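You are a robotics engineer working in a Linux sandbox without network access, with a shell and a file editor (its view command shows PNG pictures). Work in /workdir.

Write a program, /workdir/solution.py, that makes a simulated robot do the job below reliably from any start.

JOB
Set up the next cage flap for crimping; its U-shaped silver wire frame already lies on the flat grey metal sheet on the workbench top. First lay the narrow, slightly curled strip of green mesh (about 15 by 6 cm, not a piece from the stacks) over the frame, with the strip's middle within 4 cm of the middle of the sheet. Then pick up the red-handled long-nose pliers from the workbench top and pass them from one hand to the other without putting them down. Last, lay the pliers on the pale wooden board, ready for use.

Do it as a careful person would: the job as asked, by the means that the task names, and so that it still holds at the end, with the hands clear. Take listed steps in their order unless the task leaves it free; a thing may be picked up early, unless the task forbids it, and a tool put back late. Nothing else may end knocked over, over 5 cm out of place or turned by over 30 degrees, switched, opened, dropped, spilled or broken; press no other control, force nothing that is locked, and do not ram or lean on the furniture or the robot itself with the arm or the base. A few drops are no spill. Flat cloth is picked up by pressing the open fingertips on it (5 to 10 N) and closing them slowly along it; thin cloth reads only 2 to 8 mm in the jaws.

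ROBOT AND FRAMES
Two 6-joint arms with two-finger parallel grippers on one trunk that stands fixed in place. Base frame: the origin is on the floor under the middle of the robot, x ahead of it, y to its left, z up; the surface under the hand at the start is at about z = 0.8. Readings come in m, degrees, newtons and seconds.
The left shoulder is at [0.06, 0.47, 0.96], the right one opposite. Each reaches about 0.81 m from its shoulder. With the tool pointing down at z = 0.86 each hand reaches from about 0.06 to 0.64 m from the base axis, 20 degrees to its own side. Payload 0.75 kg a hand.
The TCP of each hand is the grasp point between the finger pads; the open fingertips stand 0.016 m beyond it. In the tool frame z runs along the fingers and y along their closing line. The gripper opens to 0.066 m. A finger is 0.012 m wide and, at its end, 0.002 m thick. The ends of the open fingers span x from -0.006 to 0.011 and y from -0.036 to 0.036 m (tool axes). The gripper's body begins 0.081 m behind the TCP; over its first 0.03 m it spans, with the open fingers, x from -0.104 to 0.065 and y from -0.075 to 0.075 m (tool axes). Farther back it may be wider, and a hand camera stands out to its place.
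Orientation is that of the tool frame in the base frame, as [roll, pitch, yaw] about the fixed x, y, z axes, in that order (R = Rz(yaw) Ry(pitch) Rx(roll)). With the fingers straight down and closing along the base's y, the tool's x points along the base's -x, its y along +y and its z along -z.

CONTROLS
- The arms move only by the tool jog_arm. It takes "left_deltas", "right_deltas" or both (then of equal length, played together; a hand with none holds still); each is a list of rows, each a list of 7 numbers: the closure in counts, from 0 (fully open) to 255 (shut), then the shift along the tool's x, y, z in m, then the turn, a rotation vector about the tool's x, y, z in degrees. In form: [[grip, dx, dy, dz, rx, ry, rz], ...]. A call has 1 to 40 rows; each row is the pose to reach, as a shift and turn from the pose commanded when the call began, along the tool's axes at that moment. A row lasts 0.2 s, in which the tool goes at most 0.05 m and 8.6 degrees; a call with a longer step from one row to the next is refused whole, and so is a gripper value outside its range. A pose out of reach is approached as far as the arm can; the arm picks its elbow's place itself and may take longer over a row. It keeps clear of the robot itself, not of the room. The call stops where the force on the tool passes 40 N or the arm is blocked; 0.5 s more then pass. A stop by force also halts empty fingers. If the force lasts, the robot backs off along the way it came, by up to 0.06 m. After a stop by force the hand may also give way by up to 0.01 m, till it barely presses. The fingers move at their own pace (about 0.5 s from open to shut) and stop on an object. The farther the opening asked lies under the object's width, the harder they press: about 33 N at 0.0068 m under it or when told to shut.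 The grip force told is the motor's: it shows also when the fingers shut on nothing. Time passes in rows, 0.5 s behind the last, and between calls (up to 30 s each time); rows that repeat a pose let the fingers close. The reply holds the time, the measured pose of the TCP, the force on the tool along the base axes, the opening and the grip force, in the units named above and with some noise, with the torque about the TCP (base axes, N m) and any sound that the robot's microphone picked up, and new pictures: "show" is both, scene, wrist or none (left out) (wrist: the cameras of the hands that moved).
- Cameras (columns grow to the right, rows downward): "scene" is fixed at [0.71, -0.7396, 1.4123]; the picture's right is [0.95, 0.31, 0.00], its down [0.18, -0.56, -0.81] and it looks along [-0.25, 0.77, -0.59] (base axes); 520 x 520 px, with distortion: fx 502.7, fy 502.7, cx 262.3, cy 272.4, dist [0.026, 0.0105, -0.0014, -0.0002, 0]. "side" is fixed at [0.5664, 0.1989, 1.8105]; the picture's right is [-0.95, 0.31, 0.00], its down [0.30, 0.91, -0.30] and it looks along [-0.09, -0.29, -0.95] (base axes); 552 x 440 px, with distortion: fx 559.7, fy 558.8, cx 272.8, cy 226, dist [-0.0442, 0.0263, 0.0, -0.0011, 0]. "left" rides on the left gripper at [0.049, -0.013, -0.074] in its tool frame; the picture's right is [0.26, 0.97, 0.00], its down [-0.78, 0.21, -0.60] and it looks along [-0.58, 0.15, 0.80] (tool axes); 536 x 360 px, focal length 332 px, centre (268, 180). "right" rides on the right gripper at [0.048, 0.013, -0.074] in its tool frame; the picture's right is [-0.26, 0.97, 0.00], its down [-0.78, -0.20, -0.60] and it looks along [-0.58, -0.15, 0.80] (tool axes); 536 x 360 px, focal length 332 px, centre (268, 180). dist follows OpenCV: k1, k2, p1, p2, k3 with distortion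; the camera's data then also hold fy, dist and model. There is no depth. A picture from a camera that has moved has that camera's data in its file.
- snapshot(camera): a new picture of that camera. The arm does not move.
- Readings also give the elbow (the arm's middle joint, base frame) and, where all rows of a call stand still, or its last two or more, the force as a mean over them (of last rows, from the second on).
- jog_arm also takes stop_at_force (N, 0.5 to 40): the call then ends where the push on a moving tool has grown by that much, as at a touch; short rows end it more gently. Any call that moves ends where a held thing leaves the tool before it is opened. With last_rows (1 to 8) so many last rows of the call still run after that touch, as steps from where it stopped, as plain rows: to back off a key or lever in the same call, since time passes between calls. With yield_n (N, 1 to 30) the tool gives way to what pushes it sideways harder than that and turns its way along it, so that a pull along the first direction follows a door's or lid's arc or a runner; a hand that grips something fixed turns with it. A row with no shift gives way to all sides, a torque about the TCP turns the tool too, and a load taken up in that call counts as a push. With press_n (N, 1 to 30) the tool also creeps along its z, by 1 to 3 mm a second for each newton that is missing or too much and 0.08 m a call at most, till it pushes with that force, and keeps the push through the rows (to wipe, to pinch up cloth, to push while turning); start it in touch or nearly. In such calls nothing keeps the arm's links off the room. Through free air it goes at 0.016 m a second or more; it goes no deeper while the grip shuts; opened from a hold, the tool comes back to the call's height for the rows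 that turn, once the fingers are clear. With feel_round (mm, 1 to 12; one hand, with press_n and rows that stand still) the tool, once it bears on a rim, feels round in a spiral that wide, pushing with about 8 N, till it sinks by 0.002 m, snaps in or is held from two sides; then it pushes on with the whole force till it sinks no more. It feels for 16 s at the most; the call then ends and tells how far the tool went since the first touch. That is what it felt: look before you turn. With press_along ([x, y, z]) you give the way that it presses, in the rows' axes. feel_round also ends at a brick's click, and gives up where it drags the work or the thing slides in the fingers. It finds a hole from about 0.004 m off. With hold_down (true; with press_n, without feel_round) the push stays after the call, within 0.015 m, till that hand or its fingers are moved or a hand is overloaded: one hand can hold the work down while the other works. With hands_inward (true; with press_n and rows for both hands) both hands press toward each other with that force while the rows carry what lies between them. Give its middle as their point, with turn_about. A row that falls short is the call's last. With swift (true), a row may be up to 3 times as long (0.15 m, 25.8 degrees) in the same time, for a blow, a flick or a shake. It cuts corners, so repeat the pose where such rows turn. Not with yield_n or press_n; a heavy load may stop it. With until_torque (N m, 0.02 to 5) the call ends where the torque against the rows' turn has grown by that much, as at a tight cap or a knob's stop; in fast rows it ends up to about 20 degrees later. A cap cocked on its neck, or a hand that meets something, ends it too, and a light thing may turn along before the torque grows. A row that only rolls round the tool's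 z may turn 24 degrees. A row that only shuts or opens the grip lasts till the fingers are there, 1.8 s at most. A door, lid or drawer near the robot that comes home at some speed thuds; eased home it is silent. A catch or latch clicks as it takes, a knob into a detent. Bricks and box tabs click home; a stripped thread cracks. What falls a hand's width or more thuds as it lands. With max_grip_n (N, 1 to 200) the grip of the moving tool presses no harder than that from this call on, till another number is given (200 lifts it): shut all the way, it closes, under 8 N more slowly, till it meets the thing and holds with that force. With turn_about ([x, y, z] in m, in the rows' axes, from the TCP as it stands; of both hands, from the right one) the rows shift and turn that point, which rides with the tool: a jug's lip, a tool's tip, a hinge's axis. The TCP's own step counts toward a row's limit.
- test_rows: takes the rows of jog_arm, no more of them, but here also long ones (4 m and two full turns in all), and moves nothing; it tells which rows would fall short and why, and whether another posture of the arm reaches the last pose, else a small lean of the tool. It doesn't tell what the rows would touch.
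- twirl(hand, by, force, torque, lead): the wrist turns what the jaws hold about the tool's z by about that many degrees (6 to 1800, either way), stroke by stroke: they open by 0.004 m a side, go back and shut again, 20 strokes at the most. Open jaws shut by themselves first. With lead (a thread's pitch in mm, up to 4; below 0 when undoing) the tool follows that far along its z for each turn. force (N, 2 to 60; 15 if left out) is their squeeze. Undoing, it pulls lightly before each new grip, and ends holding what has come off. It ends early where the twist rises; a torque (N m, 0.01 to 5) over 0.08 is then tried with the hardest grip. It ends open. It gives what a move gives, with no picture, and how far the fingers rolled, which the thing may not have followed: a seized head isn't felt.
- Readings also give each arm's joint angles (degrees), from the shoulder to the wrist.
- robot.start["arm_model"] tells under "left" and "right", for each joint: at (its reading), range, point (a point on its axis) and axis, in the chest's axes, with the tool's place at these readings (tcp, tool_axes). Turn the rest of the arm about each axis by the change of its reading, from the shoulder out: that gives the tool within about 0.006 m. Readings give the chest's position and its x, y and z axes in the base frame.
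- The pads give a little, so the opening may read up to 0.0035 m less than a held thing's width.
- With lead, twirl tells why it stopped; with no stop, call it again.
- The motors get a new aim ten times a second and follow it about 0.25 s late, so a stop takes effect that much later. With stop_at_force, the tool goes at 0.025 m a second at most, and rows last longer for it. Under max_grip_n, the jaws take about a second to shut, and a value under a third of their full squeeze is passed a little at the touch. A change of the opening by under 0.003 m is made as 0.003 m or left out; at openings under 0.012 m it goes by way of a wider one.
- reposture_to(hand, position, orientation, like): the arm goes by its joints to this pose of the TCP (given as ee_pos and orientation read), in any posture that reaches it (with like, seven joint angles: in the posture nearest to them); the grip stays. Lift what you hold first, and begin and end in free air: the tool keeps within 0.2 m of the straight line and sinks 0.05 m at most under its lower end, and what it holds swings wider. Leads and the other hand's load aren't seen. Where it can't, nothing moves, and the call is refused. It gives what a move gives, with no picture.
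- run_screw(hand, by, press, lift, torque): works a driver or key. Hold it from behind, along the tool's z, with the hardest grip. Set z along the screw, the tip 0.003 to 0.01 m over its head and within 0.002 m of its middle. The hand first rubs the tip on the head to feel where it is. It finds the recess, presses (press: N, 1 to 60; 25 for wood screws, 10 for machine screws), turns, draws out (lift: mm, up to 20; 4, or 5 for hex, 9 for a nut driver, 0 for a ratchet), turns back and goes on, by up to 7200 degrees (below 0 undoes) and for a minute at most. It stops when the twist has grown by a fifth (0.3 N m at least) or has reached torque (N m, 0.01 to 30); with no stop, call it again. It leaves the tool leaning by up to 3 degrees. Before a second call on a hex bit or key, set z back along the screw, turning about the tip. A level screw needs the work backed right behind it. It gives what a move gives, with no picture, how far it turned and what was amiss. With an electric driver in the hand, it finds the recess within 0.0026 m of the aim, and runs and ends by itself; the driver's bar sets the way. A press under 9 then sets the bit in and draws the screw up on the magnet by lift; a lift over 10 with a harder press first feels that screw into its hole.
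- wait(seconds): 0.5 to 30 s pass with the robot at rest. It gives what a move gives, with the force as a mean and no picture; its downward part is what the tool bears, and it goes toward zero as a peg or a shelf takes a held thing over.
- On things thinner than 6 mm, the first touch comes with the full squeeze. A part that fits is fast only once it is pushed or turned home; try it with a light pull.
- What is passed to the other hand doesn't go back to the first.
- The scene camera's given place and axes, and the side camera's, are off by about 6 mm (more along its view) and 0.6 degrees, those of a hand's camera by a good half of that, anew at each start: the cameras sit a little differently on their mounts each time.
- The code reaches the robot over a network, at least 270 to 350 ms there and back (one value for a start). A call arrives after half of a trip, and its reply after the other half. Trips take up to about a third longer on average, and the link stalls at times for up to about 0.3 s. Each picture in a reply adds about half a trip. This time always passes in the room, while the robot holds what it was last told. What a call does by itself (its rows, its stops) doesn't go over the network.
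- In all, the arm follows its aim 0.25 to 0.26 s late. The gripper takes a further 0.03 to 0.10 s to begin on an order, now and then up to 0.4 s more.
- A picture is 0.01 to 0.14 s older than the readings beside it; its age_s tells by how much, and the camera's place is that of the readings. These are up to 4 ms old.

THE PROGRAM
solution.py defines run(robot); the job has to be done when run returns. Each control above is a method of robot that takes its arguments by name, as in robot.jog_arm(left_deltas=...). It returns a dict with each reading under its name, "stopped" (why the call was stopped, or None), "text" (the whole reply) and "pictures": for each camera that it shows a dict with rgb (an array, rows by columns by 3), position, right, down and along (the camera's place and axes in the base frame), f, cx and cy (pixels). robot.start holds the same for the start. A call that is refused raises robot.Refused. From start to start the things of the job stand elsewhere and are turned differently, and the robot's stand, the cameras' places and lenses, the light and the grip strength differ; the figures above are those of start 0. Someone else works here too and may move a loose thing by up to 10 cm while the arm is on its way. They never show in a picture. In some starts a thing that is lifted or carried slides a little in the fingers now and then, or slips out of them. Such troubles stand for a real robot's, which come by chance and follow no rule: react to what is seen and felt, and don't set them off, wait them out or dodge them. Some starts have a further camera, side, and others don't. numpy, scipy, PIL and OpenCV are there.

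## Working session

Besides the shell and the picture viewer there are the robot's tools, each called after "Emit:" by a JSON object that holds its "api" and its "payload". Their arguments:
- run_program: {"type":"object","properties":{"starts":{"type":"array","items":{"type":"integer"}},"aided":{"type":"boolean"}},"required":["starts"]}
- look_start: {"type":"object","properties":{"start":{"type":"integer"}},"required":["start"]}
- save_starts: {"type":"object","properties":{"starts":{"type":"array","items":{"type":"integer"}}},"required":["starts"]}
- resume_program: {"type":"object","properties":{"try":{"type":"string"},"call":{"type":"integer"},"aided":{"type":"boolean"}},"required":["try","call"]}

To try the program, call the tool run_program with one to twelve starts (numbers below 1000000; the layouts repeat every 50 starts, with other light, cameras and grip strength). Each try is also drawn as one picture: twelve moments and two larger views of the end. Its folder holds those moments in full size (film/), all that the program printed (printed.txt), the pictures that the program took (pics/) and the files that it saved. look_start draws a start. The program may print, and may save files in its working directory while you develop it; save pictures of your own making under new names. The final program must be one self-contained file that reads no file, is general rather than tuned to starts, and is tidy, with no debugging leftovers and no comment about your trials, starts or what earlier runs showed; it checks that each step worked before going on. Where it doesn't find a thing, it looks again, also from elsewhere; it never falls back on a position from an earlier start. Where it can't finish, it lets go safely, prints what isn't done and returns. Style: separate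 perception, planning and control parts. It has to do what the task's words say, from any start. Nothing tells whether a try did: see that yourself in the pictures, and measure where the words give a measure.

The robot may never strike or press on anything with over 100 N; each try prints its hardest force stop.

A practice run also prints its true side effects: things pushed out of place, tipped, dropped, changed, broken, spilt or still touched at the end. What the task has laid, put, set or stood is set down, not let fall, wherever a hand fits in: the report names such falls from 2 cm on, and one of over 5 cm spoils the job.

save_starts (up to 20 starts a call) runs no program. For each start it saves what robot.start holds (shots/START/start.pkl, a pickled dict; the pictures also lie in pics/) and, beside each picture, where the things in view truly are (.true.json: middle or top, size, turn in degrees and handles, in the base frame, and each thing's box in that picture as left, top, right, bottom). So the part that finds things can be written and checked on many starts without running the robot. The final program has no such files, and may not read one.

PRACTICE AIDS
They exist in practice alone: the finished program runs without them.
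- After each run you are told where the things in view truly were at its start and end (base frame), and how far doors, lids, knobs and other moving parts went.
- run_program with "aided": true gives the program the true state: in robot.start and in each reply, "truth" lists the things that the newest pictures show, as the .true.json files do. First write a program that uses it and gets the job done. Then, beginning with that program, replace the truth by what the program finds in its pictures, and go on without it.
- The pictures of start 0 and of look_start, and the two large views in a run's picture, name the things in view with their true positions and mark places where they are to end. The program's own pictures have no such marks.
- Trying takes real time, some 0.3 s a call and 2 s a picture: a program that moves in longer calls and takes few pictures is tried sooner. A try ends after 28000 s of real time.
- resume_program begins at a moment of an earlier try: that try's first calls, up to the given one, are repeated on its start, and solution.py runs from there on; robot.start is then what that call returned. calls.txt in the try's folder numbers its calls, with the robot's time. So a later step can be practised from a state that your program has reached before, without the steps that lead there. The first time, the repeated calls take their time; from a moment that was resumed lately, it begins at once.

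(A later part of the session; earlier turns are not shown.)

```bash
cd /workdir; wc -l src/*; cat src/a_head.py src/b_geom.py src/c_calib.py
```

```text
   21 src/a_head.py
  169 src/b_geom.py
  247 src/c_calib.py
  282 src/d_see.py
  238 src/e_plan.py
  191 src/f_rig.py
  385 src/g_job.py
 1533 total
"""Set up the next cage flap: mesh strip onto the wire frame, pliers hand to hand and onto the board.

The file has four parts: geometry (arm and camera models), perception, planning and control.
Lengths are in metres and angles in degrees, all in the robot's base frame.
"""
import itertools
from dataclasses import dataclass, replace
from functools import cached_property

import cv2
import numpy as np
from scipy.optimize import least_squares
from scipy.spatial.transform import Rotation

BENCH_Z = 0.80
UP = np.array([0.0, 0.0, 1.0])
HANDS = ("left", "right")


class Trouble(Exception):
    """A step did not work out; the message tells what was seen or felt."""


# ======================================================================================
# Geometry
# ======================================================================================

def rot(vector):
    """Rotation matrix of a rotation vector given in degrees."""
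    return cv2.Rodrigues(np.radians(np.asarray(vector, float)))[0]


def rotvec(matrix):
    return Rotation.from_matrix(matrix).as_rotvec(degrees=True)


def wrap(angle, period=360.0):
    return (angle + period / 2) % period - period / 2


def heading(angle):
    """Level unit vector at this angle from the base's x."""
    return np.array([np.cos(np.radians(angle)), np.sin(np.radians(angle)), 0.0])


def bearing(vector):
    return float(np.degrees(np.arctan2(vector[1], vector[0])))


@dataclass(frozen=True)
class Pose:
    p: np.ndarray
    R: np.ndarray

    def __matmul__(self, other):
        return Pose(self.p + self.R @ other.p, self.R @ other.R)

    def inverse(self):
        return Pose(-self.R.T @ self.p, self.R.T)

    def apply(self, points):
        return np.asarray(points, float) @ self.R.T + self.p

    def shifted(self, offset):
        return Pose(self.p + offset, self.R)

    def at_height(self, z):
        return Pose(np.array([self.p[0], self.p[1], z]), self.R)

    def toward(self, other, share):
        turn = rot(share * rotvec(other.R @ self.R.T))
        return Pose(self.p + share * (other.p - self.p), turn @ self.R)

    @property
    def yaw(self):
        return bearing(self.R[:, 0])


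def flat_pose(x, y, z, yaw):
    """Pose of a thing that lies level, its long axis at this yaw."""
    return Pose(np.array([x, y, z], float), rot([0, 0, yaw]))


def tool_axes(yaw, tilt=0.0, roll=0.0):
    """Fingers down, then leaning by tilt toward the heading yaw; the camera is on the rear side."""
    return rot([0, 0, yaw]) @ rot([0, -tilt, 0]) @ rot([roll, 0, 0]) @ np.diag([-1.0, 1.0, -1.0])


class ArmModel:
    """Kinematics of one arm in the angles (heading, shoulder, elbow, roll, pitch, spin)."""

    JOINTS = [0, 1, 3, 4, 5, 6]
    AXES = np.eye(3)[[2, 1, 1, 0, 1, 0]]
    FLANGE = np.array([[0.0, 0.0, 1.0], [0.0, 1.0, 0.0], [-1.0, 0.0, 0.0]])

    def __init__(self, start, hand):
        model = start["arm_model"][hand]
        chest = Pose(np.array(start["chest position"]), np.array(start["chest axes"]).T)
        shoulder, elbow, wrist = chest.apply(np.array(model["point"])[[1, 3, 5]])
        tool = chest @ Pose(np.array(model["tcp"]), np.array(model["tool_axes"]).T)
        self.shoulder = shoulder
        self.upper = np.linalg.norm(elbow - shoulder)
        self.fore = np.linalg.norm(wrist - elbow)
        self.hand = np.linalg.norm(tool.p - wrist)
        angles = self.solve(tool)
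        given_axes = np.array(model["axis"])[self.JOINTS] @ chest.R.T
        self.signs = np.sign(np.sum(self.chain(angles)[1] * given_axes, axis=1))
        self.zero = angles - self.signs * np.array(model["at"])[self.JOINTS]
        ends = self.signs[:, None] * np.array(model["range"])[self.JOINTS] + self.zero[:, None]
        self.low, self.high = ends.min(axis=1), ends.max(axis=1)

    def from_readings(self, readings):
        return self.signs * np.array(readings)[self.JOINTS] + self.zero

    def to_readings(self, angles):
        readings = np.zeros(7)
        readings[self.JOINTS] = (angles - self.zero) * self.signs
        return readings

    def chain(self, angles):
        """The tool's pose, and the direction of and a point on each joint's axis."""
        links = (0.0, self.upper, self.fore, 0.0, 0.0, self.hand)
        R, p, axes, points = np.eye(3), self.shoulder, [], []
        for axis, angle, link in zip(self.AXES, angles, links):
            axes.append(R @ axis)
            points.append(p)
            R = R @ rot(axis * angle)
            p = p + link * R[:, 0]
        return Pose(p, R @ self.FLANGE), np.array(axes), np.array(points)

    def pose(self, angles):
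        return self.chain(angles)[0]

    def slack(self, pose):
        """How much farther the wrist could go from the shoulder than this pose asks."""
        wrist = pose.p - self.hand * pose.R[:, 2]
        return self.upper + self.fore - np.linalg.norm(wrist - self.shoulder)

    def solve(self, pose):
        """Elbow-up angles of a pose; of one out of reach, those of the arm stretched toward it."""
        w = pose.p - self.hand * pose.R[:, 2] - self.shoulder
        cosine = (w @ w - self.upper ** 2 - self.fore ** 2) / (2 * self.upper * self.fore)
        elbow = np.arccos(np.clip(cosine, -1, 1))
        shoulder = -np.arctan2(w[2], np.hypot(w[0], w[1])) - np.arctan2(
            self.fore * np.sin(elbow), self.upper + self.fore * np.cos(elbow))
        arm = np.array([bearing(w), np.degrees(shoulder), np.degrees(elbow)])
        m = (rot([0, 0, arm[0]]) @ rot([0, arm[1] + arm[2], 0])).T @ pose.R @ self.FLANGE.T
        wrist = [np.arctan2(m[1, 0], -m[2, 0]), np.arccos(np.clip(m[0, 0], -1, 1)),
                 np.arctan2(m[0, 1], m[0, 2])]
        return np.r_[arm, np.degrees(wrist)]

    def in_range(self, angles, margin):
        return bool(np.all(angles > self.low + margin) and np.all(angles < self.high - margin))


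class View:
    """A picture together with the pose of the camera that took it."""

    def __init__(self, picture, pose=None):
        self.rgb = np.ascontiguousarray(picture["rgb"])
        self.focal = np.array([picture["f"], picture.get("fy", picture["f"])])
        self.centre = np.array([picture["cx"], picture["cy"]])
        self.dist = np.array(picture.get("dist", np.zeros(5)), float)
        if pose is None:
            u, _, vt = np.linalg.svd(np.array([picture[k] for k in ("right", "down", "along")]).T)
            pose = Pose(np.array(picture["position"], float), u @ vt)
        self.pose = pose

    def project(self, points):
        """Pixels of points; those behind the camera or far to its side get pixels off the picture."""
        c = (np.asarray(points, float) - self.pose.p) @ self.pose.R
        flat = np.clip(c[..., :2] / np.maximum(c[..., 2:], 1e-4), -2, 2)
        if self.dist.any():
            k1, k2, p1, p2, k3 = self.dist
            x, y = flat[..., 0], flat[..., 1]
            r2 = np.minimum(x * x + y * y, 1.0)
            radial = 1 + r2 * (k1 + r2 * (k2 + r2 * k3))
            flat = np.stack([x * radial + 2 * p1 * x * y + p2 * (r2 + 2 * x * x),
                             y * radial + p1 * (r2 + 2 * y * y) + 2 * p2 * x * y], axis=-1)
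        return flat * self.focal + self.centre

    def rays(self, pixels):
        """Unit vectors from the camera through pixels."""
        flat = cv2.undistortPoints(((pixels - self.centre) / self.focal)[:, None], np.eye(3), self.dist)
        rays = np.c_[flat[:, 0], np.ones(len(pixels))] @ self.pose.R.T
        return rays / np.linalg.norm(rays, axis=1, keepdims=True)

    def sample(self, image, points):
        """The image's values where a 2-D array of points appears; zero off the picture."""
        return cv2.remap(image, self.project(points).astype(np.float32), None, cv2.INTER_LINEAR)


# ======================================================================================
# Perception: where the hands and cameras truly are, from the seams between the planks
# ======================================================================================

PLANK_WIDTH = 0.10
FULL_OPENING = 0.066
TIP_OUTLINE = np.array([[0.0107, 0.0344, 0.0073], [0.0078, 0.034, 0.016], [-0.0028, 0.034, 0.016],
                        [-0.0045, 0.034, 0.0052]])


def bench_grid(x_range, y_range, step, z=BENCH_Z):
    """Points of a level grid: rows run along x, columns along y."""
    step_x, step_y = np.broadcast_to(step, 2)
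    x, y = np.meshgrid(np.arange(*x_range, step_x), np.arange(*y_range, step_y), indexing="ij")
    return np.stack([x, y, np.full_like(x, z)], axis=-1)


def seam_points(view):
    """Bench points that lie on a thin pale line with wood on both sides."""
    x, y, z = view.pose.p
    if z - BENCH_Z > 0.45:
        grid = bench_grid((0.2, 0.9), (-0.5, 0.5), (0.002, 0.001))
    else:
        span = np.clip(3.5 * (z - BENCH_Z), 0.3, 0.6)
        grid = bench_grid((x - span, x + span), (y - span, y + span), (0.002, 0.001))
    side = 6
    seen = view.sample(np.ones(view.rgb.shape[:2], np.float32), grid) > 0.99
    seen = cv2.erode(seen.astype(np.uint8), np.ones((3, 2 * side + 5), np.uint8)) > 0
    top = cv2.GaussianBlur(view.sample(view.rgb, grid).astype(np.float32), (0, 0), 1.0)
    log = np.log(top + 8)
    green, warmth = log[..., 1], log[..., 0] - log[..., 2]
    ridge = green - np.maximum(np.roll(green, side, 1), np.roll(green, -side, 1))
    wooden = np.minimum(np.roll(warmth, side, 1), np.roll(warmth, -side, 1)) > 0.12
    crest = (green >= np.roll(green, 1, 1)) & (green > np.roll(green, -1, 1))
    i, j = np.nonzero(seen & wooden & crest & (ridge > 0.15) & (warmth > 0.03))
    offsets = np.arange(-side, side + 1)
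    profile = top[i[:, None], np.clip(j[:, None] + offsets, 0, top.shape[1] - 1), 1]
    base = np.maximum(profile[:, :1], profile[:, -1:])
    weight = np.clip(profile - 0.7 * base - 0.3 * profile[:, side:side + 1], 0, None)
    return grid[i, j, :2] + np.outer(0.001 * (weight @ offsets) / (weight.sum(1) + 1e-9), [0, 1])


def find_seams(view):
    """Each seam in the picture, best first, as the camera's rays to two points of it."""
    points, seams = seam_points(view), []
    while len(points) >= 20 and len(seams) < 10:
        x, y = points[:, 0] - view.pose.p[0], points[:, 1] - view.pose.p[1]
        votes, line = 0, None
        for slope in np.arange(-0.3, 0.3, 0.005):
            counts = np.bincount(np.round((y - slope * x + 3.0) / 0.001).astype(int))
            counts = np.convolve(counts, np.ones(3), "same")
            if counts.max() > votes:
                votes, line = counts.max(), (slope, counts.argmax() * 0.001 - 3.0)
        if votes < 20:
            break
        for width in (0.002, 0.0015):
            miss = np.abs(y - np.polyval(line, x))
            line = np.polyfit(x[miss < width], y[miss < width], 1)
        ends = np.percentile(x[miss < width], [10, 90])
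        rays = np.c_[ends, np.polyval(line, ends), [BENCH_Z - view.pose.p[2]] * 2] @ view.pose.R
        seams.append(rays / np.linalg.norm(rays, axis=1, keepdims=True))
        points = points[miss > 0.008]
    return seams


def tip_outline(side):
    """Outline of a fully open finger's end in the tool frame; side is the sign of its y."""
    return TIP_OUTLINE * [1, side, 1]


def find_tip(shade, outline):
    """By how many pixels a fingertip lies off its expected outline, in a picture of log brightness."""
    reach, total = 28, 0.0
    shifts = np.mgrid[-reach:reach:0.5, -reach:reach:0.5].astype(np.float32)
    for a, b in zip(outline[:-1], outline[1:]):
        normal = np.array([b[1] - a[1], a[0] - b[0]]) / np.linalg.norm(b - a)
        normal *= np.sign(normal @ (a + b - 2 * outline.mean(axis=0)))
        edge = sum(side * cv2.remap(shade, shifts[1] + np.float32(u), shifts[0] + np.float32(v), cv2.INTER_LINEAR)
                   for side in (1, -1) for u, v in np.linspace(a, b, 10)[1:-1] + 1.2 * side * normal)
        total = total + np.sqrt(np.maximum(edge / 8, 0))
    row, column = np.unravel_index(np.argmax(total), total.shape)
    return shifts[::-1, row, column] if total[row, column] > 1.2 else None


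class Calibration:
    """Estimates each arm's joint offsets, sag and camera seat from the seams and the fingertips.

    The seams run along x, one plank apart. The state holds where one of them lies and, for each
    hand, six joint offsets, six sag factors, and a turn and a shift of the camera in the tool frame.
    """

    HAND_SPREAD = np.r_[1.2, 1.2, 1.2, 3.0, 3.0, 3.0, 0.0, 0.7, 1.5, 1.5, 1.5, 0.0,
                        [0.4] * 3, [0.0035] * 3] + 1e-6
    HAND_JITTER = np.r_[[0.15] * 3, [0.0006] * 3]
    FIXED_JITTER = np.r_[[0.7] * 3, [0.008] * 3]
    RAY_NOISE = 0.002
    TIP_NOISE = 0.8

    def __init__(self, start, models):
        self.models = models
        self.mounts = {}
        for hand in HANDS:
            read = Pose(np.array(start[f"{hand}_ee_pos"]), Rotation.from_euler(
                "xyz", start[f"{hand}_orientation"], degrees=True).as_matrix())
            self.mounts[hand] = read.inverse() @ View(start["pictures"][hand]).pose
        self.slots = {"left": slice(1, 19), "right": slice(19, 37)}
        self.spread = np.r_[1.0, self.HAND_SPREAD, self.HAND_SPREAD]
        self.state = np.zeros(37)
        self.covariance = np.diag(self.spread ** 2)
        self.shots, self.tips = [], []

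    def offsets(self, hand, angles):
        """True minus read joint angles, and each joint's lever for the hand's weight."""
        tool, axes, points = self.models[hand].chain(angles)
        levers = np.sum(np.cross(tool.p - points, -UP) * axes, axis=1)
        own = self.state[self.slots[hand]]
        return own[:6] + own[6:12] * levers, levers

    def tool(self, hand, angles):
        return self.models[hand].pose(angles + self.offsets(hand, angles)[0])

    def readings_for(self, hand, pose):
        """The angles that the joints read when the tool truly has this pose."""
        true = self.models[hand].solve(pose)
        return true - self.offsets(hand, true)[0]

    def mount(self, hand):
        own, given = self.state[self.slots[hand]], self.mounts[hand]
        return Pose(given.p + own[15:18], rot(own[12:15]) @ given.R)

    def camera(self, hand, angles):
        """The camera's pose, and how its turn and its shift from the seams depend on the state."""
        offsets, levers = self.offsets(hand, angles)
        tool, axes, points = self.models[hand].chain(angles + offsets)
        pose = tool @ self.mount(hand)
        joints = np.vstack([axes.T, np.radians(np.cross(axes, pose.p - points)).T])
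        jacobian = np.zeros((6, len(self.state)))
        jacobian[4, 0] = -1.0
        jacobian[:, self.slots[hand]] = np.hstack([joints, joints * levers, np.kron(np.eye(2), tool.R)])
        return pose, jacobian

    def misses(self, pose, seams):
        """Angles (rad) by which rays miss their seams, and their slopes in the camera's turn and shift."""
        values, slopes = [], []
        for rays, index in seams:
            to_seam = np.array([0.0, self.state[0] + index * PLANK_WIDTH - pose.p[1], BENCH_Z - pose.p[2]])
            normal = np.cross([1.0, 0.0, 0.0], to_seam) / np.linalg.norm(to_seam)
            for ray in rays @ pose.R.T:
                values.append(normal @ ray)
                slopes.append(np.r_[np.radians(np.cross(ray, normal)),
                                    normal * (to_seam @ ray) / (to_seam @ to_seam)])
        return np.array(values), np.array(slopes)

    def adjust(self, pose, doubt, seams):
        """The likeliest camera pose for these numbered seams, and its chi-square."""
        change, moved, cost = np.zeros(6), pose, 0.0
        for _ in range(3 if seams else 0):
            values, slopes = self.misses(moved, seams)
            surprise = slopes @ change - values
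            noise = slopes @ doubt @ slopes.T + self.RAY_NOISE ** 2 * np.eye(len(values))
            weighted = np.linalg.solve(noise, surprise)
            change, cost = doubt @ slopes.T @ weighted, surprise @ weighted
            moved = Pose(pose.p + change[3:], rot(change[:3]) @ pose.R)
        return moved, cost

    @staticmethod
    def seam_y(pose, rays):
        directions = rays @ pose.R.T
        return np.mean(pose.p[1] + directions[:, 1] * (BENCH_Z - pose.p[2]) / directions[:, 2])

    def number(self, pose, doubt, found):
        """Give the found lines their seam numbers and drop those that are no seams."""
        best_score, best = 0.0, []
        for skip, slip in itertools.product((0, 1), (0, -1, 1)):
            taken, moved, cost = [], pose, 0.0
            for rays in found[skip:]:
                index = round((self.seam_y(moved, rays) - self.state[0]) / PLANK_WIDTH)
                trial = taken + [(rays, index + (0 if taken else slip))]
                trial_pose, trial_cost = self.adjust(pose, doubt, trial)
                if trial_cost < cost + 14:
                    taken, moved, cost = trial, trial_pose, trial_cost
            if 15 * len(taken) - cost > best_score:
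                best_score, best = 15 * len(taken) - cost, taken
        return best

    def tip_miss(self, hand, picture, point, pixel):
        """By how much a point of the tool misses its pixel, and how that depends on the state."""
        mount, design = self.mount(hand), np.zeros((2, len(self.state)))
        miss = View(picture, mount).project(point) - pixel
        for k, step in enumerate(1e-5 * np.eye(6)):
            moved = View(picture, Pose(mount.p + step[3:], rot(step[:3]) @ mount.R))
            design[:, self.slots[hand].start + 12 + k] = (moved.project(point) - pixel - miss) / 1e-5
        return miss, design

    def refit(self):
        for _ in range(2):
            normal = np.diag(self.spread ** -2.0)
            pull = -normal @ self.state
            for hand, angles, seams in self.shots:
                pose, jacobian = self.camera(hand, angles)
                values, slopes = self.misses(pose, seams)
                noise = (slopes * self.HAND_JITTER ** 2) @ slopes.T + self.RAY_NOISE ** 2 * np.eye(len(values))
                design = slopes @ jacobian
                normal += design.T @ np.linalg.solve(noise, design)
                pull -= design.T @ np.linalg.solve(noise, values)
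            for hand, picture, point, pixel in self.tips:
                miss, design = self.tip_miss(hand, picture, point, pixel)
                normal += design.T @ design / self.TIP_NOISE ** 2
                pull -= design.T @ miss / self.TIP_NOISE ** 2
            self.covariance = np.linalg.inv(normal)
            self.state += self.covariance @ pull

    def learn(self, hand, angles, picture):
        """Take in a hand camera's picture, made with the hand free in the air."""
        pose, jacobian = self.camera(hand, angles)
        found = find_seams(View(picture, pose))
        if found and not self.shots:
            self.state[0] = self.seam_y(pose, found[0])
        doubt = jacobian @ self.covariance @ jacobian.T + np.diag(self.HAND_JITTER ** 2)
        seams = self.number(pose, doubt, found)
        if seams:
            self.shots.append((hand, angles, seams))
            self.refit()

    def learn_tips(self, hand, pictures):
        """Take in where the open fingertips are; the mean of several pictures blurs all else away."""
        shade = np.mean([np.log(p["rgb"].mean(axis=2, dtype=np.float32) + 8) for p in pictures], axis=0)
        shade = cv2.GaussianBlur(shade, (0, 0), 0.8)
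        for _ in range(2):
            view = View(pictures[0], self.mount(hand))
            self.tips = [tip for tip in self.tips if tip[0] != hand]
            for side in (1, -1):
                shift = find_tip(shade, view.project(tip_outline(side)))
                middle = tip_outline(side)[1:3].mean(axis=0)
                if shift is not None:
                    self.tips.append((hand, pictures[0], middle, view.project(middle) + shift))
            self.refit()

    def fixed_view(self, picture):
        """A fixed camera's view, its pose set right by the seams."""
        view, doubt = View(picture), np.diag(self.FIXED_JITTER ** 2)
        if not self.shots:
            return view
        seams = self.number(view.pose, doubt, find_seams(view))
        return View(picture, self.adjust(view.pose, doubt, seams)[0])
```

```bash
cd /workdir; cat src/d_see.py
```

```text
# ======================================================================================
# Perception: the things on the bench
# ======================================================================================

BENCH_AREA = ((0.16, 0.92), (-0.50, 0.50))
MAP_STEP = 0.0045
WOOD_TONE = np.array([0.24, 0.0, -0.21], np.float32)
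CUBE = np.array(list(itertools.product((-1.0, 1.0), repeat=3)))
FINGER = np.array([[x, y, 0.017] for x in (-0.004, 0.010) for y in (0.0, 0.004)]
                  + [[x, y, -0.05] for x in (-0.018, 0.027) for y in (0.0, 0.035)])
GRIPPER = np.array([[x, y, z] for x, y, z in [(-0.104, 0.03, -0.10), (-0.09, 0.03, -0.14), (0.077, 0.035, -0.10),
                                              (0.06, 0.035, -0.14), (0.025, 0.075, -0.08), (-0.025, 0.075, -0.08),
                                              (0.03, 0.06, -0.05), (-0.02, 0.06, -0.05)] for y in (y, -y)])


def fingers(tool, opening):
    return [tool.apply((FINGER + [0, opening / 2, 0]) * [1, side, 1]) for side in (1, -1)]


def arm_parts(calibration, hand, angles, opening):
    """Sets of points whose hulls together cover an arm."""
    tool = calibration.tool(hand, angles)
    shoulder, elbow, wrist = calibration.models[hand].chain(angles)[2][[1, 2, 4]]
    spine = np.vstack([np.linspace(shoulder, elbow, 5), np.linspace(elbow, wrist, 5), tool.apply([[0, 0, -0.13]])])
    return fingers(tool, opening) + [tool.apply(GRIPPER)] + [point + 0.045 * CUBE for point in spine]


class Sight(View):
    """A view that knows which of its pixels the robot itself covers."""

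    def __init__(self, picture, pose, parts):
        super().__init__(picture, pose)
        self.tones = np.log(cv2.GaussianBlur(self.rgb.astype(np.float32), (0, 0), 0.6) + 8)
        self.clear = np.ones(self.rgb.shape[:2], np.float32)
        for part in parts:
            if np.all((part - self.pose.p) @ self.pose.R[:, 2] > 0.005):
                cv2.fillConvexPoly(self.clear, cv2.convexHull(self.project(part).round().astype(np.int32)), 0)
        self.clear = cv2.erode(self.clear, np.ones((5, 5)), borderValue=0)
        grid = bench_grid((0.3, 0.8), (-0.4, 0.4), 0.01)
        tones = self.sample(self.tones, grid)
        wood = (self.sample(self.clear, grid) > 0.99) & (wood_cue(tones) > 0.5)
        if wood.sum() > 50:
            self.tones += WOOD_TONE - np.median(tones[wood], axis=0)
        else:
            self.tones -= np.median(self.tones[..., 1])


def ramp(values, zero, one):
    return np.clip((values - zero) / (one - zero), 0, 1)


def warmth(tones):
    return tones[..., 0] - tones[..., 1]


def wood_cue(tones):
    return ramp(warmth(tones), 0.10, 0.18) * ramp(warmth(tones), 0.7, 0.5)


def sheet_cue(tones):
    return ramp(np.abs(warmth(tones) + 0.02), 0.17, 0.11) * ramp(tones[..., 1], -1.3, -0.9)


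def board_cue(tones):
    return ramp(tones[..., 1], 0.2, 0.45) * ramp(tones[..., 0] - tones[..., 2], -0.1, 0.0)


def red_cue(tones):
    return ramp(warmth(tones), 0.45, 0.75)


def wire_cue(tones):
    """Thin lines that are both greener and darker than what lies round them."""
    kernel = np.ones((5, 5), np.uint8)
    greener = cv2.morphologyEx(warmth(tones), cv2.MORPH_BLACKHAT, kernel)
    darker = cv2.morphologyEx(tones[..., 0], cv2.MORPH_BLACKHAT, kernel)
    return np.clip(np.minimum(4 * greener, 3 * darker), 0, 1)


def mesh_cue(tones):
    """Wires close together, with the bench or the sheet showing through."""
    return ramp(cv2.blur(wire_cue(tones), (9, 9)), 0.04, 0.12) * ramp(cv2.blur(warmth(tones), (9, 9)), -0.25, -0.15)


def silver_cue(tones):
    """Thin lines that are brighter than what lies round them and, unlike the seams, not warm."""
    brighter = cv2.morphologyEx(tones[..., 2], cv2.MORPH_TOPHAT, np.ones((5, 5), np.uint8))
    return ramp(brighter, 0.1, 0.3) * ramp(tones[..., 0] - tones[..., 2], 0.15, 0.05)


def evidence(sights, cue, grid):
    """The cue on a grid, from -1 to 1 and mostly by the sharpest sights; 0 where none sees."""
    total, weight = 0.0, 1e-9
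    for sight in sights:
        offset = (grid - sight.pose.p).astype(np.float32)
        sharpness = sight.focal[0] ** 2 * 1e-6 * np.abs(offset[..., 2]) / np.sum(offset ** 2, axis=-1) ** 1.5
        share = (sight.sample(sight.clear, grid) > 0.99) * sharpness ** 2
        total = total + share * (2 * cue(sight.sample(sight.tones, grid)) - 1)
        weight = weight + share
    return (total / weight).astype(np.float32)


@dataclass(frozen=True)
class Pattern:
    """How a thing looks from above: its cue shows at the inner points and not at the outer ones."""
    cue: object
    height: float
    inner: np.ndarray
    outer: np.ndarray
    enough: float
    period: float = 180.0
    arch: float = 0.0

    def kernel(self, turn, step, half):
        kernel = np.zeros((2 * half + 1, 2 * half + 1), np.float32)
        for points, weight in ((self.inner, 0.5), (self.outer, -0.5)):
            cells = np.round(points @ rot([0, 0, turn])[:2, :2].T / step).astype(int) + half
            np.add.at(kernel, tuple(cells.T), weight / len(points))
        return kernel

    def match(self, sights, frame, reach, step, turns):
        """The best pose within reach of a frame and at these turns from it, and its score (1 at best)."""
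        half = int(np.linalg.norm(self.outer, axis=1).max() / step) + 2
        spans = np.round(np.broadcast_to(reach, 2) / step).astype(int)
        u, v = step * np.mgrid[-half - spans[0]:half + spans[0] + 1, -half - spans[1]:half + spans[1] + 1]
        surface = np.stack([u, v, -self.arch * np.minimum((2 * u / STRIP_SIZE[0]) ** 2, 1.0)], axis=-1)
        image = cv2.GaussianBlur(evidence(sights, self.cue, frame.apply(surface)), (0, 0), 0.8)
        found = []
        for turn in turns:
            scores = cv2.matchTemplate(image, self.kernel(turn, step, half), cv2.TM_CCORR)
            _, score, _, (column, row) = cv2.minMaxLoc(scores)
            found.append((score, turn, *((row, column) - spans) * step))
        score, turn, du, dv = max(found)
        return frame @ flat_pose(du, dv, 0.0, turn), score

    def search(self, sights, near=None, reach=0.15):
        """The best pose on the whole bench, or within reach of a place, and its score."""
        if near is None:
            near, reach = np.mean(BENCH_AREA, axis=1), np.ptp(BENCH_AREA, axis=1) / 2
        frame = flat_pose(near[0], near[1], BENCH_Z + self.height, 0.0)
        pose, _ = self.match(sights, frame, reach, 0.0015, np.arange(0.0, self.period, 7.5))
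        return self.match(sights, pose, 0.012, 0.0015, np.arange(-6.0, 6.1, 1.0))


def lattice(us, vs):
    return np.array(list(itertools.product(us, vs)))


def block(size, spacing=0.002):
    """Points that fill a rectangle about the origin."""
    return lattice(*(np.linspace(-side / 2, side / 2, int(side / spacing) + 1) for side in size))


def slab_pattern(cue, height, size, rim, enough):
    around = block(size + 2 * rim)
    return Pattern(cue, height, block(size - 0.002), around[np.any(np.abs(around) > size / 2 + 0.001, axis=1)], enough)


def grid_pattern():
    """The strip wire by wire: the cue shows on the wires, and neither between nor beside them."""
    long_wires, cross_wires = MESH_PITCH * np.arange(-2, 3), MESH_PITCH * np.arange(-5.5, 6)
    along, across = np.arange(-0.071, 0.072, 0.001), np.arange(-0.029, 0.030, 0.001)
    gaps = np.r_[MESH_PITCH * np.arange(-2.5, 3), -3 * MESH_PITCH, 3 * MESH_PITCH]
    return Pattern(wire_cue, 0.0133, np.vstack([lattice(along, long_wires), lattice(cross_wires, across)]),
                   np.vstack([lattice(along, gaps), lattice(MESH_PITCH * np.r_[-6.5, -6:7, 6.5], across)]),
                   0.1, arch=0.0127)


def handle_balls(hinge=0.0):
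    """Balls that make up the two red handles, in the pliers' frame; the second swings on the hinge."""
    u = np.linspace(HANDLE[0, 0], HANDLE[-1, 0], 36)
    v, radii = (np.interp(-u, -HANDLE[:, 0], HANDLE[:, k]) for k in (1, 2))
    fixed = np.c_[u, v, 0 * u]
    return np.vstack([fixed, fixed * [1, -1, 1] @ rot([0, 0, -hinge]).T]), np.r_[radii, radii]


def handles_pattern():
    centres, radii = handle_balls()
    points = block((0.24, 0.08), 0.001)
    gap = np.min(np.linalg.norm(points[:, None] - centres[:, :2], axis=2) - radii, axis=1)
    return Pattern(red_cue, PLIERS_HEIGHT, points[gap < 0], points[(gap > 0.002) & (gap < 0.012)], 0.35, 360.0)


SHEET_SIZE = np.array([0.25, 0.185])
BOARD_SIZE, BOARD_HEIGHT = np.array([0.24, 0.14]), 0.015
STRIP_SIZE, MESH_PITCH = np.array([0.146, 0.061]), 0.0127
PLIERS_HEIGHT, HANDLE_FLATNESS = 0.007, 0.72
HANDLE = np.array([[-0.0307, -0.0118, 0.0053], [-0.038, -0.0143, 0.0045], [-0.056, -0.0188, 0.0050],
                   [-0.073, -0.0207, 0.0049], [-0.0955, -0.0203, 0.0042]])
HANDLES_MIDDLE = np.array([-0.06, 0.0, 0.0])
SHEET = slab_pattern(sheet_cue, 0.002, SHEET_SIZE, 0.02, 0.5)
BOARD = slab_pattern(board_cue, BOARD_HEIGHT, BOARD_SIZE, 0.02, 0.45)
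STRIP = slab_pattern(mesh_cue, 0.009, STRIP_SIZE, 0.02, 0.4)
STRIP_WIRES = grid_pattern()
PLIERS = handles_pattern()
COVERED_WIRE = slab_pattern(silver_cue, 0.003, STRIP_SIZE - 0.006, 0.004, 0.0)
PATTERNS = {"sheet": SHEET, "board": BOARD, "strip": STRIP, "pliers": PLIERS}


def fit_strip(sight, guess, reach):
    """The strip's pose from its wires, near a guess; None if they aren't there."""
    pose, score = STRIP_WIRES.match([sight], guess, reach, 0.001, np.arange(-5.0, 5.1, 1.0))
    if score < STRIP_WIRES.enough:
        return None
    return STRIP_WIRES.match([sight], pose, 0.002, 0.0006, np.arange(-1.0, 1.1, 0.5))[0]


def red_outline(sight):
    """Rays along the outlines of red patches, but for where the robot or the picture's edge cuts them."""
    red = ((red_cue(sight.tones) > 0.5) & (sight.clear > 0)).astype(np.uint8)
    outlines = cv2.findContours(cv2.morphologyEx(red, cv2.MORPH_CLOSE, np.ones((3, 3))),
                                cv2.RETR_EXTERNAL, cv2.CHAIN_APPROX_NONE)[0]
    pixels = np.vstack([np.zeros((0, 2), int)] + [line[:, 0] for line in outlines if len(line) > 15])
    pixels = pixels[cv2.erode(sight.clear, np.ones((5, 5)))[pixels[:, 1], pixels[:, 0]] > 0]
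    return sight.rays(pixels.astype(float)) if len(pixels) else np.zeros((0, 3))


def outline_misses(pose, hinge, sight, rays):
    """By how much rays pass outside the handles, and how far along them that is."""
    centres, radii = handle_balls(hinge)
    squash = np.array([1.0, 1.0, HANDLE_FLATNESS])
    to_centres = centres - pose.inverse().apply(sight.pose.p) * squash
    directions = rays @ pose.R * squash
    along = directions @ to_centres.T / np.linalg.norm(directions, axis=1, keepdims=True)
    misses = np.sqrt(np.maximum(np.sum(to_centres ** 2, axis=1) - along ** 2, 1e-12)) - radii
    return misses.min(axis=1), np.linalg.norm(to_centres, axis=1).mean()


def redness(pose, hinge, sights):
    """Of the handles' points that these sights should show, the share that is red."""
    points = pose.apply(handle_balls(hinge)[0])[None]
    seen = np.array([sight.sample(sight.clear, points)[0] > 0.99 for sight in sights])
    red = np.array([red_cue(sight.sample(sight.tones, points))[0] > 0.5 for sight in sights])
    return (seen & red).sum() / max(seen.sum(), 20)


def fit_pliers(sights, guess, shift_spread, turn_spread):
    """The pliers' pose from the handles' outlines, near a guess with this spread; None if they aren't there."""
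    spread = np.r_[np.broadcast_to(shift_spread, 3), np.broadcast_to(turn_spread, 3), 2.0]
    outlines = [(sight, red_outline(sight)) for sight in sights]
    middle = guess.apply(HANDLES_MIDDLE)

    def unpack(state):
        change = state * spread
        turn = rot(change[3:6])
        return Pose(middle + change[:3] + turn @ (guess.p - middle), turn @ guess.R), change[6]

    def residuals(state, chosen, slack):
        parts = [state]
        for sight, rays in chosen:
            misses, distance = outline_misses(*unpack(state), sight, rays)
            misses = misses / np.hypot(slack, distance / sight.focal[0])
            parts.append(0.5 * np.sign(misses) * np.sqrt(np.log1p(misses ** 2)))
        return np.concatenate(parts)

    state = np.zeros(7)
    for slack, gate in ((0.006, 0.03), (0.002, 0.012), (0.0004, 0.005)):
        near = [(sight, rays[outline_misses(*unpack(state), sight, rays)[0] < gate]) for sight, rays in outlines]
        chosen = [(sight, rays[::len(rays) // 150 + 1]) for sight, rays in near if len(rays) > 20]
        state = least_squares(residuals, state, args=(chosen, slack), max_nfev=20).x
    pose, hinge = unpack(state)
    return pose if redness(pose, hinge, sights) > 0.7 else None


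def covers(pose, size, points):
    """How far inside a level rectangle each point is; below zero for those outside."""
    return np.min(size / 2 - np.abs(pose.inverse().apply(points)[..., :2]), axis=-1)


def clutter_heights(sights, things):
    """A map of what else stands on the bench: wires count as low, and all that isn't wood as tall."""
    grid = bench_grid(*BENCH_AREA, MAP_STEP / 3, BENCH_Z + 0.003)
    wires = cv2.dilate((evidence(sights, silver_cue, grid) > -0.3).astype(np.uint8), np.ones((3, 3)))
    tall = cv2.blur(evidence(sights, wood_cue, grid), (11, 11)) < -0.01
    heights = np.where(tall, 0.25, 0.004 * wires)
    for name, size in (("sheet", SHEET_SIZE), ("board", BOARD_SIZE), ("strip", STRIP_SIZE), ("pliers", (0.2, 0.06))):
        own = covers(things[name], np.array(size), grid) > -0.025
        heights[own] = 0.004 * wires[own] if name == "sheet" else 0.0
    heights[grid[..., 0] < things["sheet"].p[0] - SHEET_SIZE[0] / 2] = 0.0
    return heights[::3, ::3]
```

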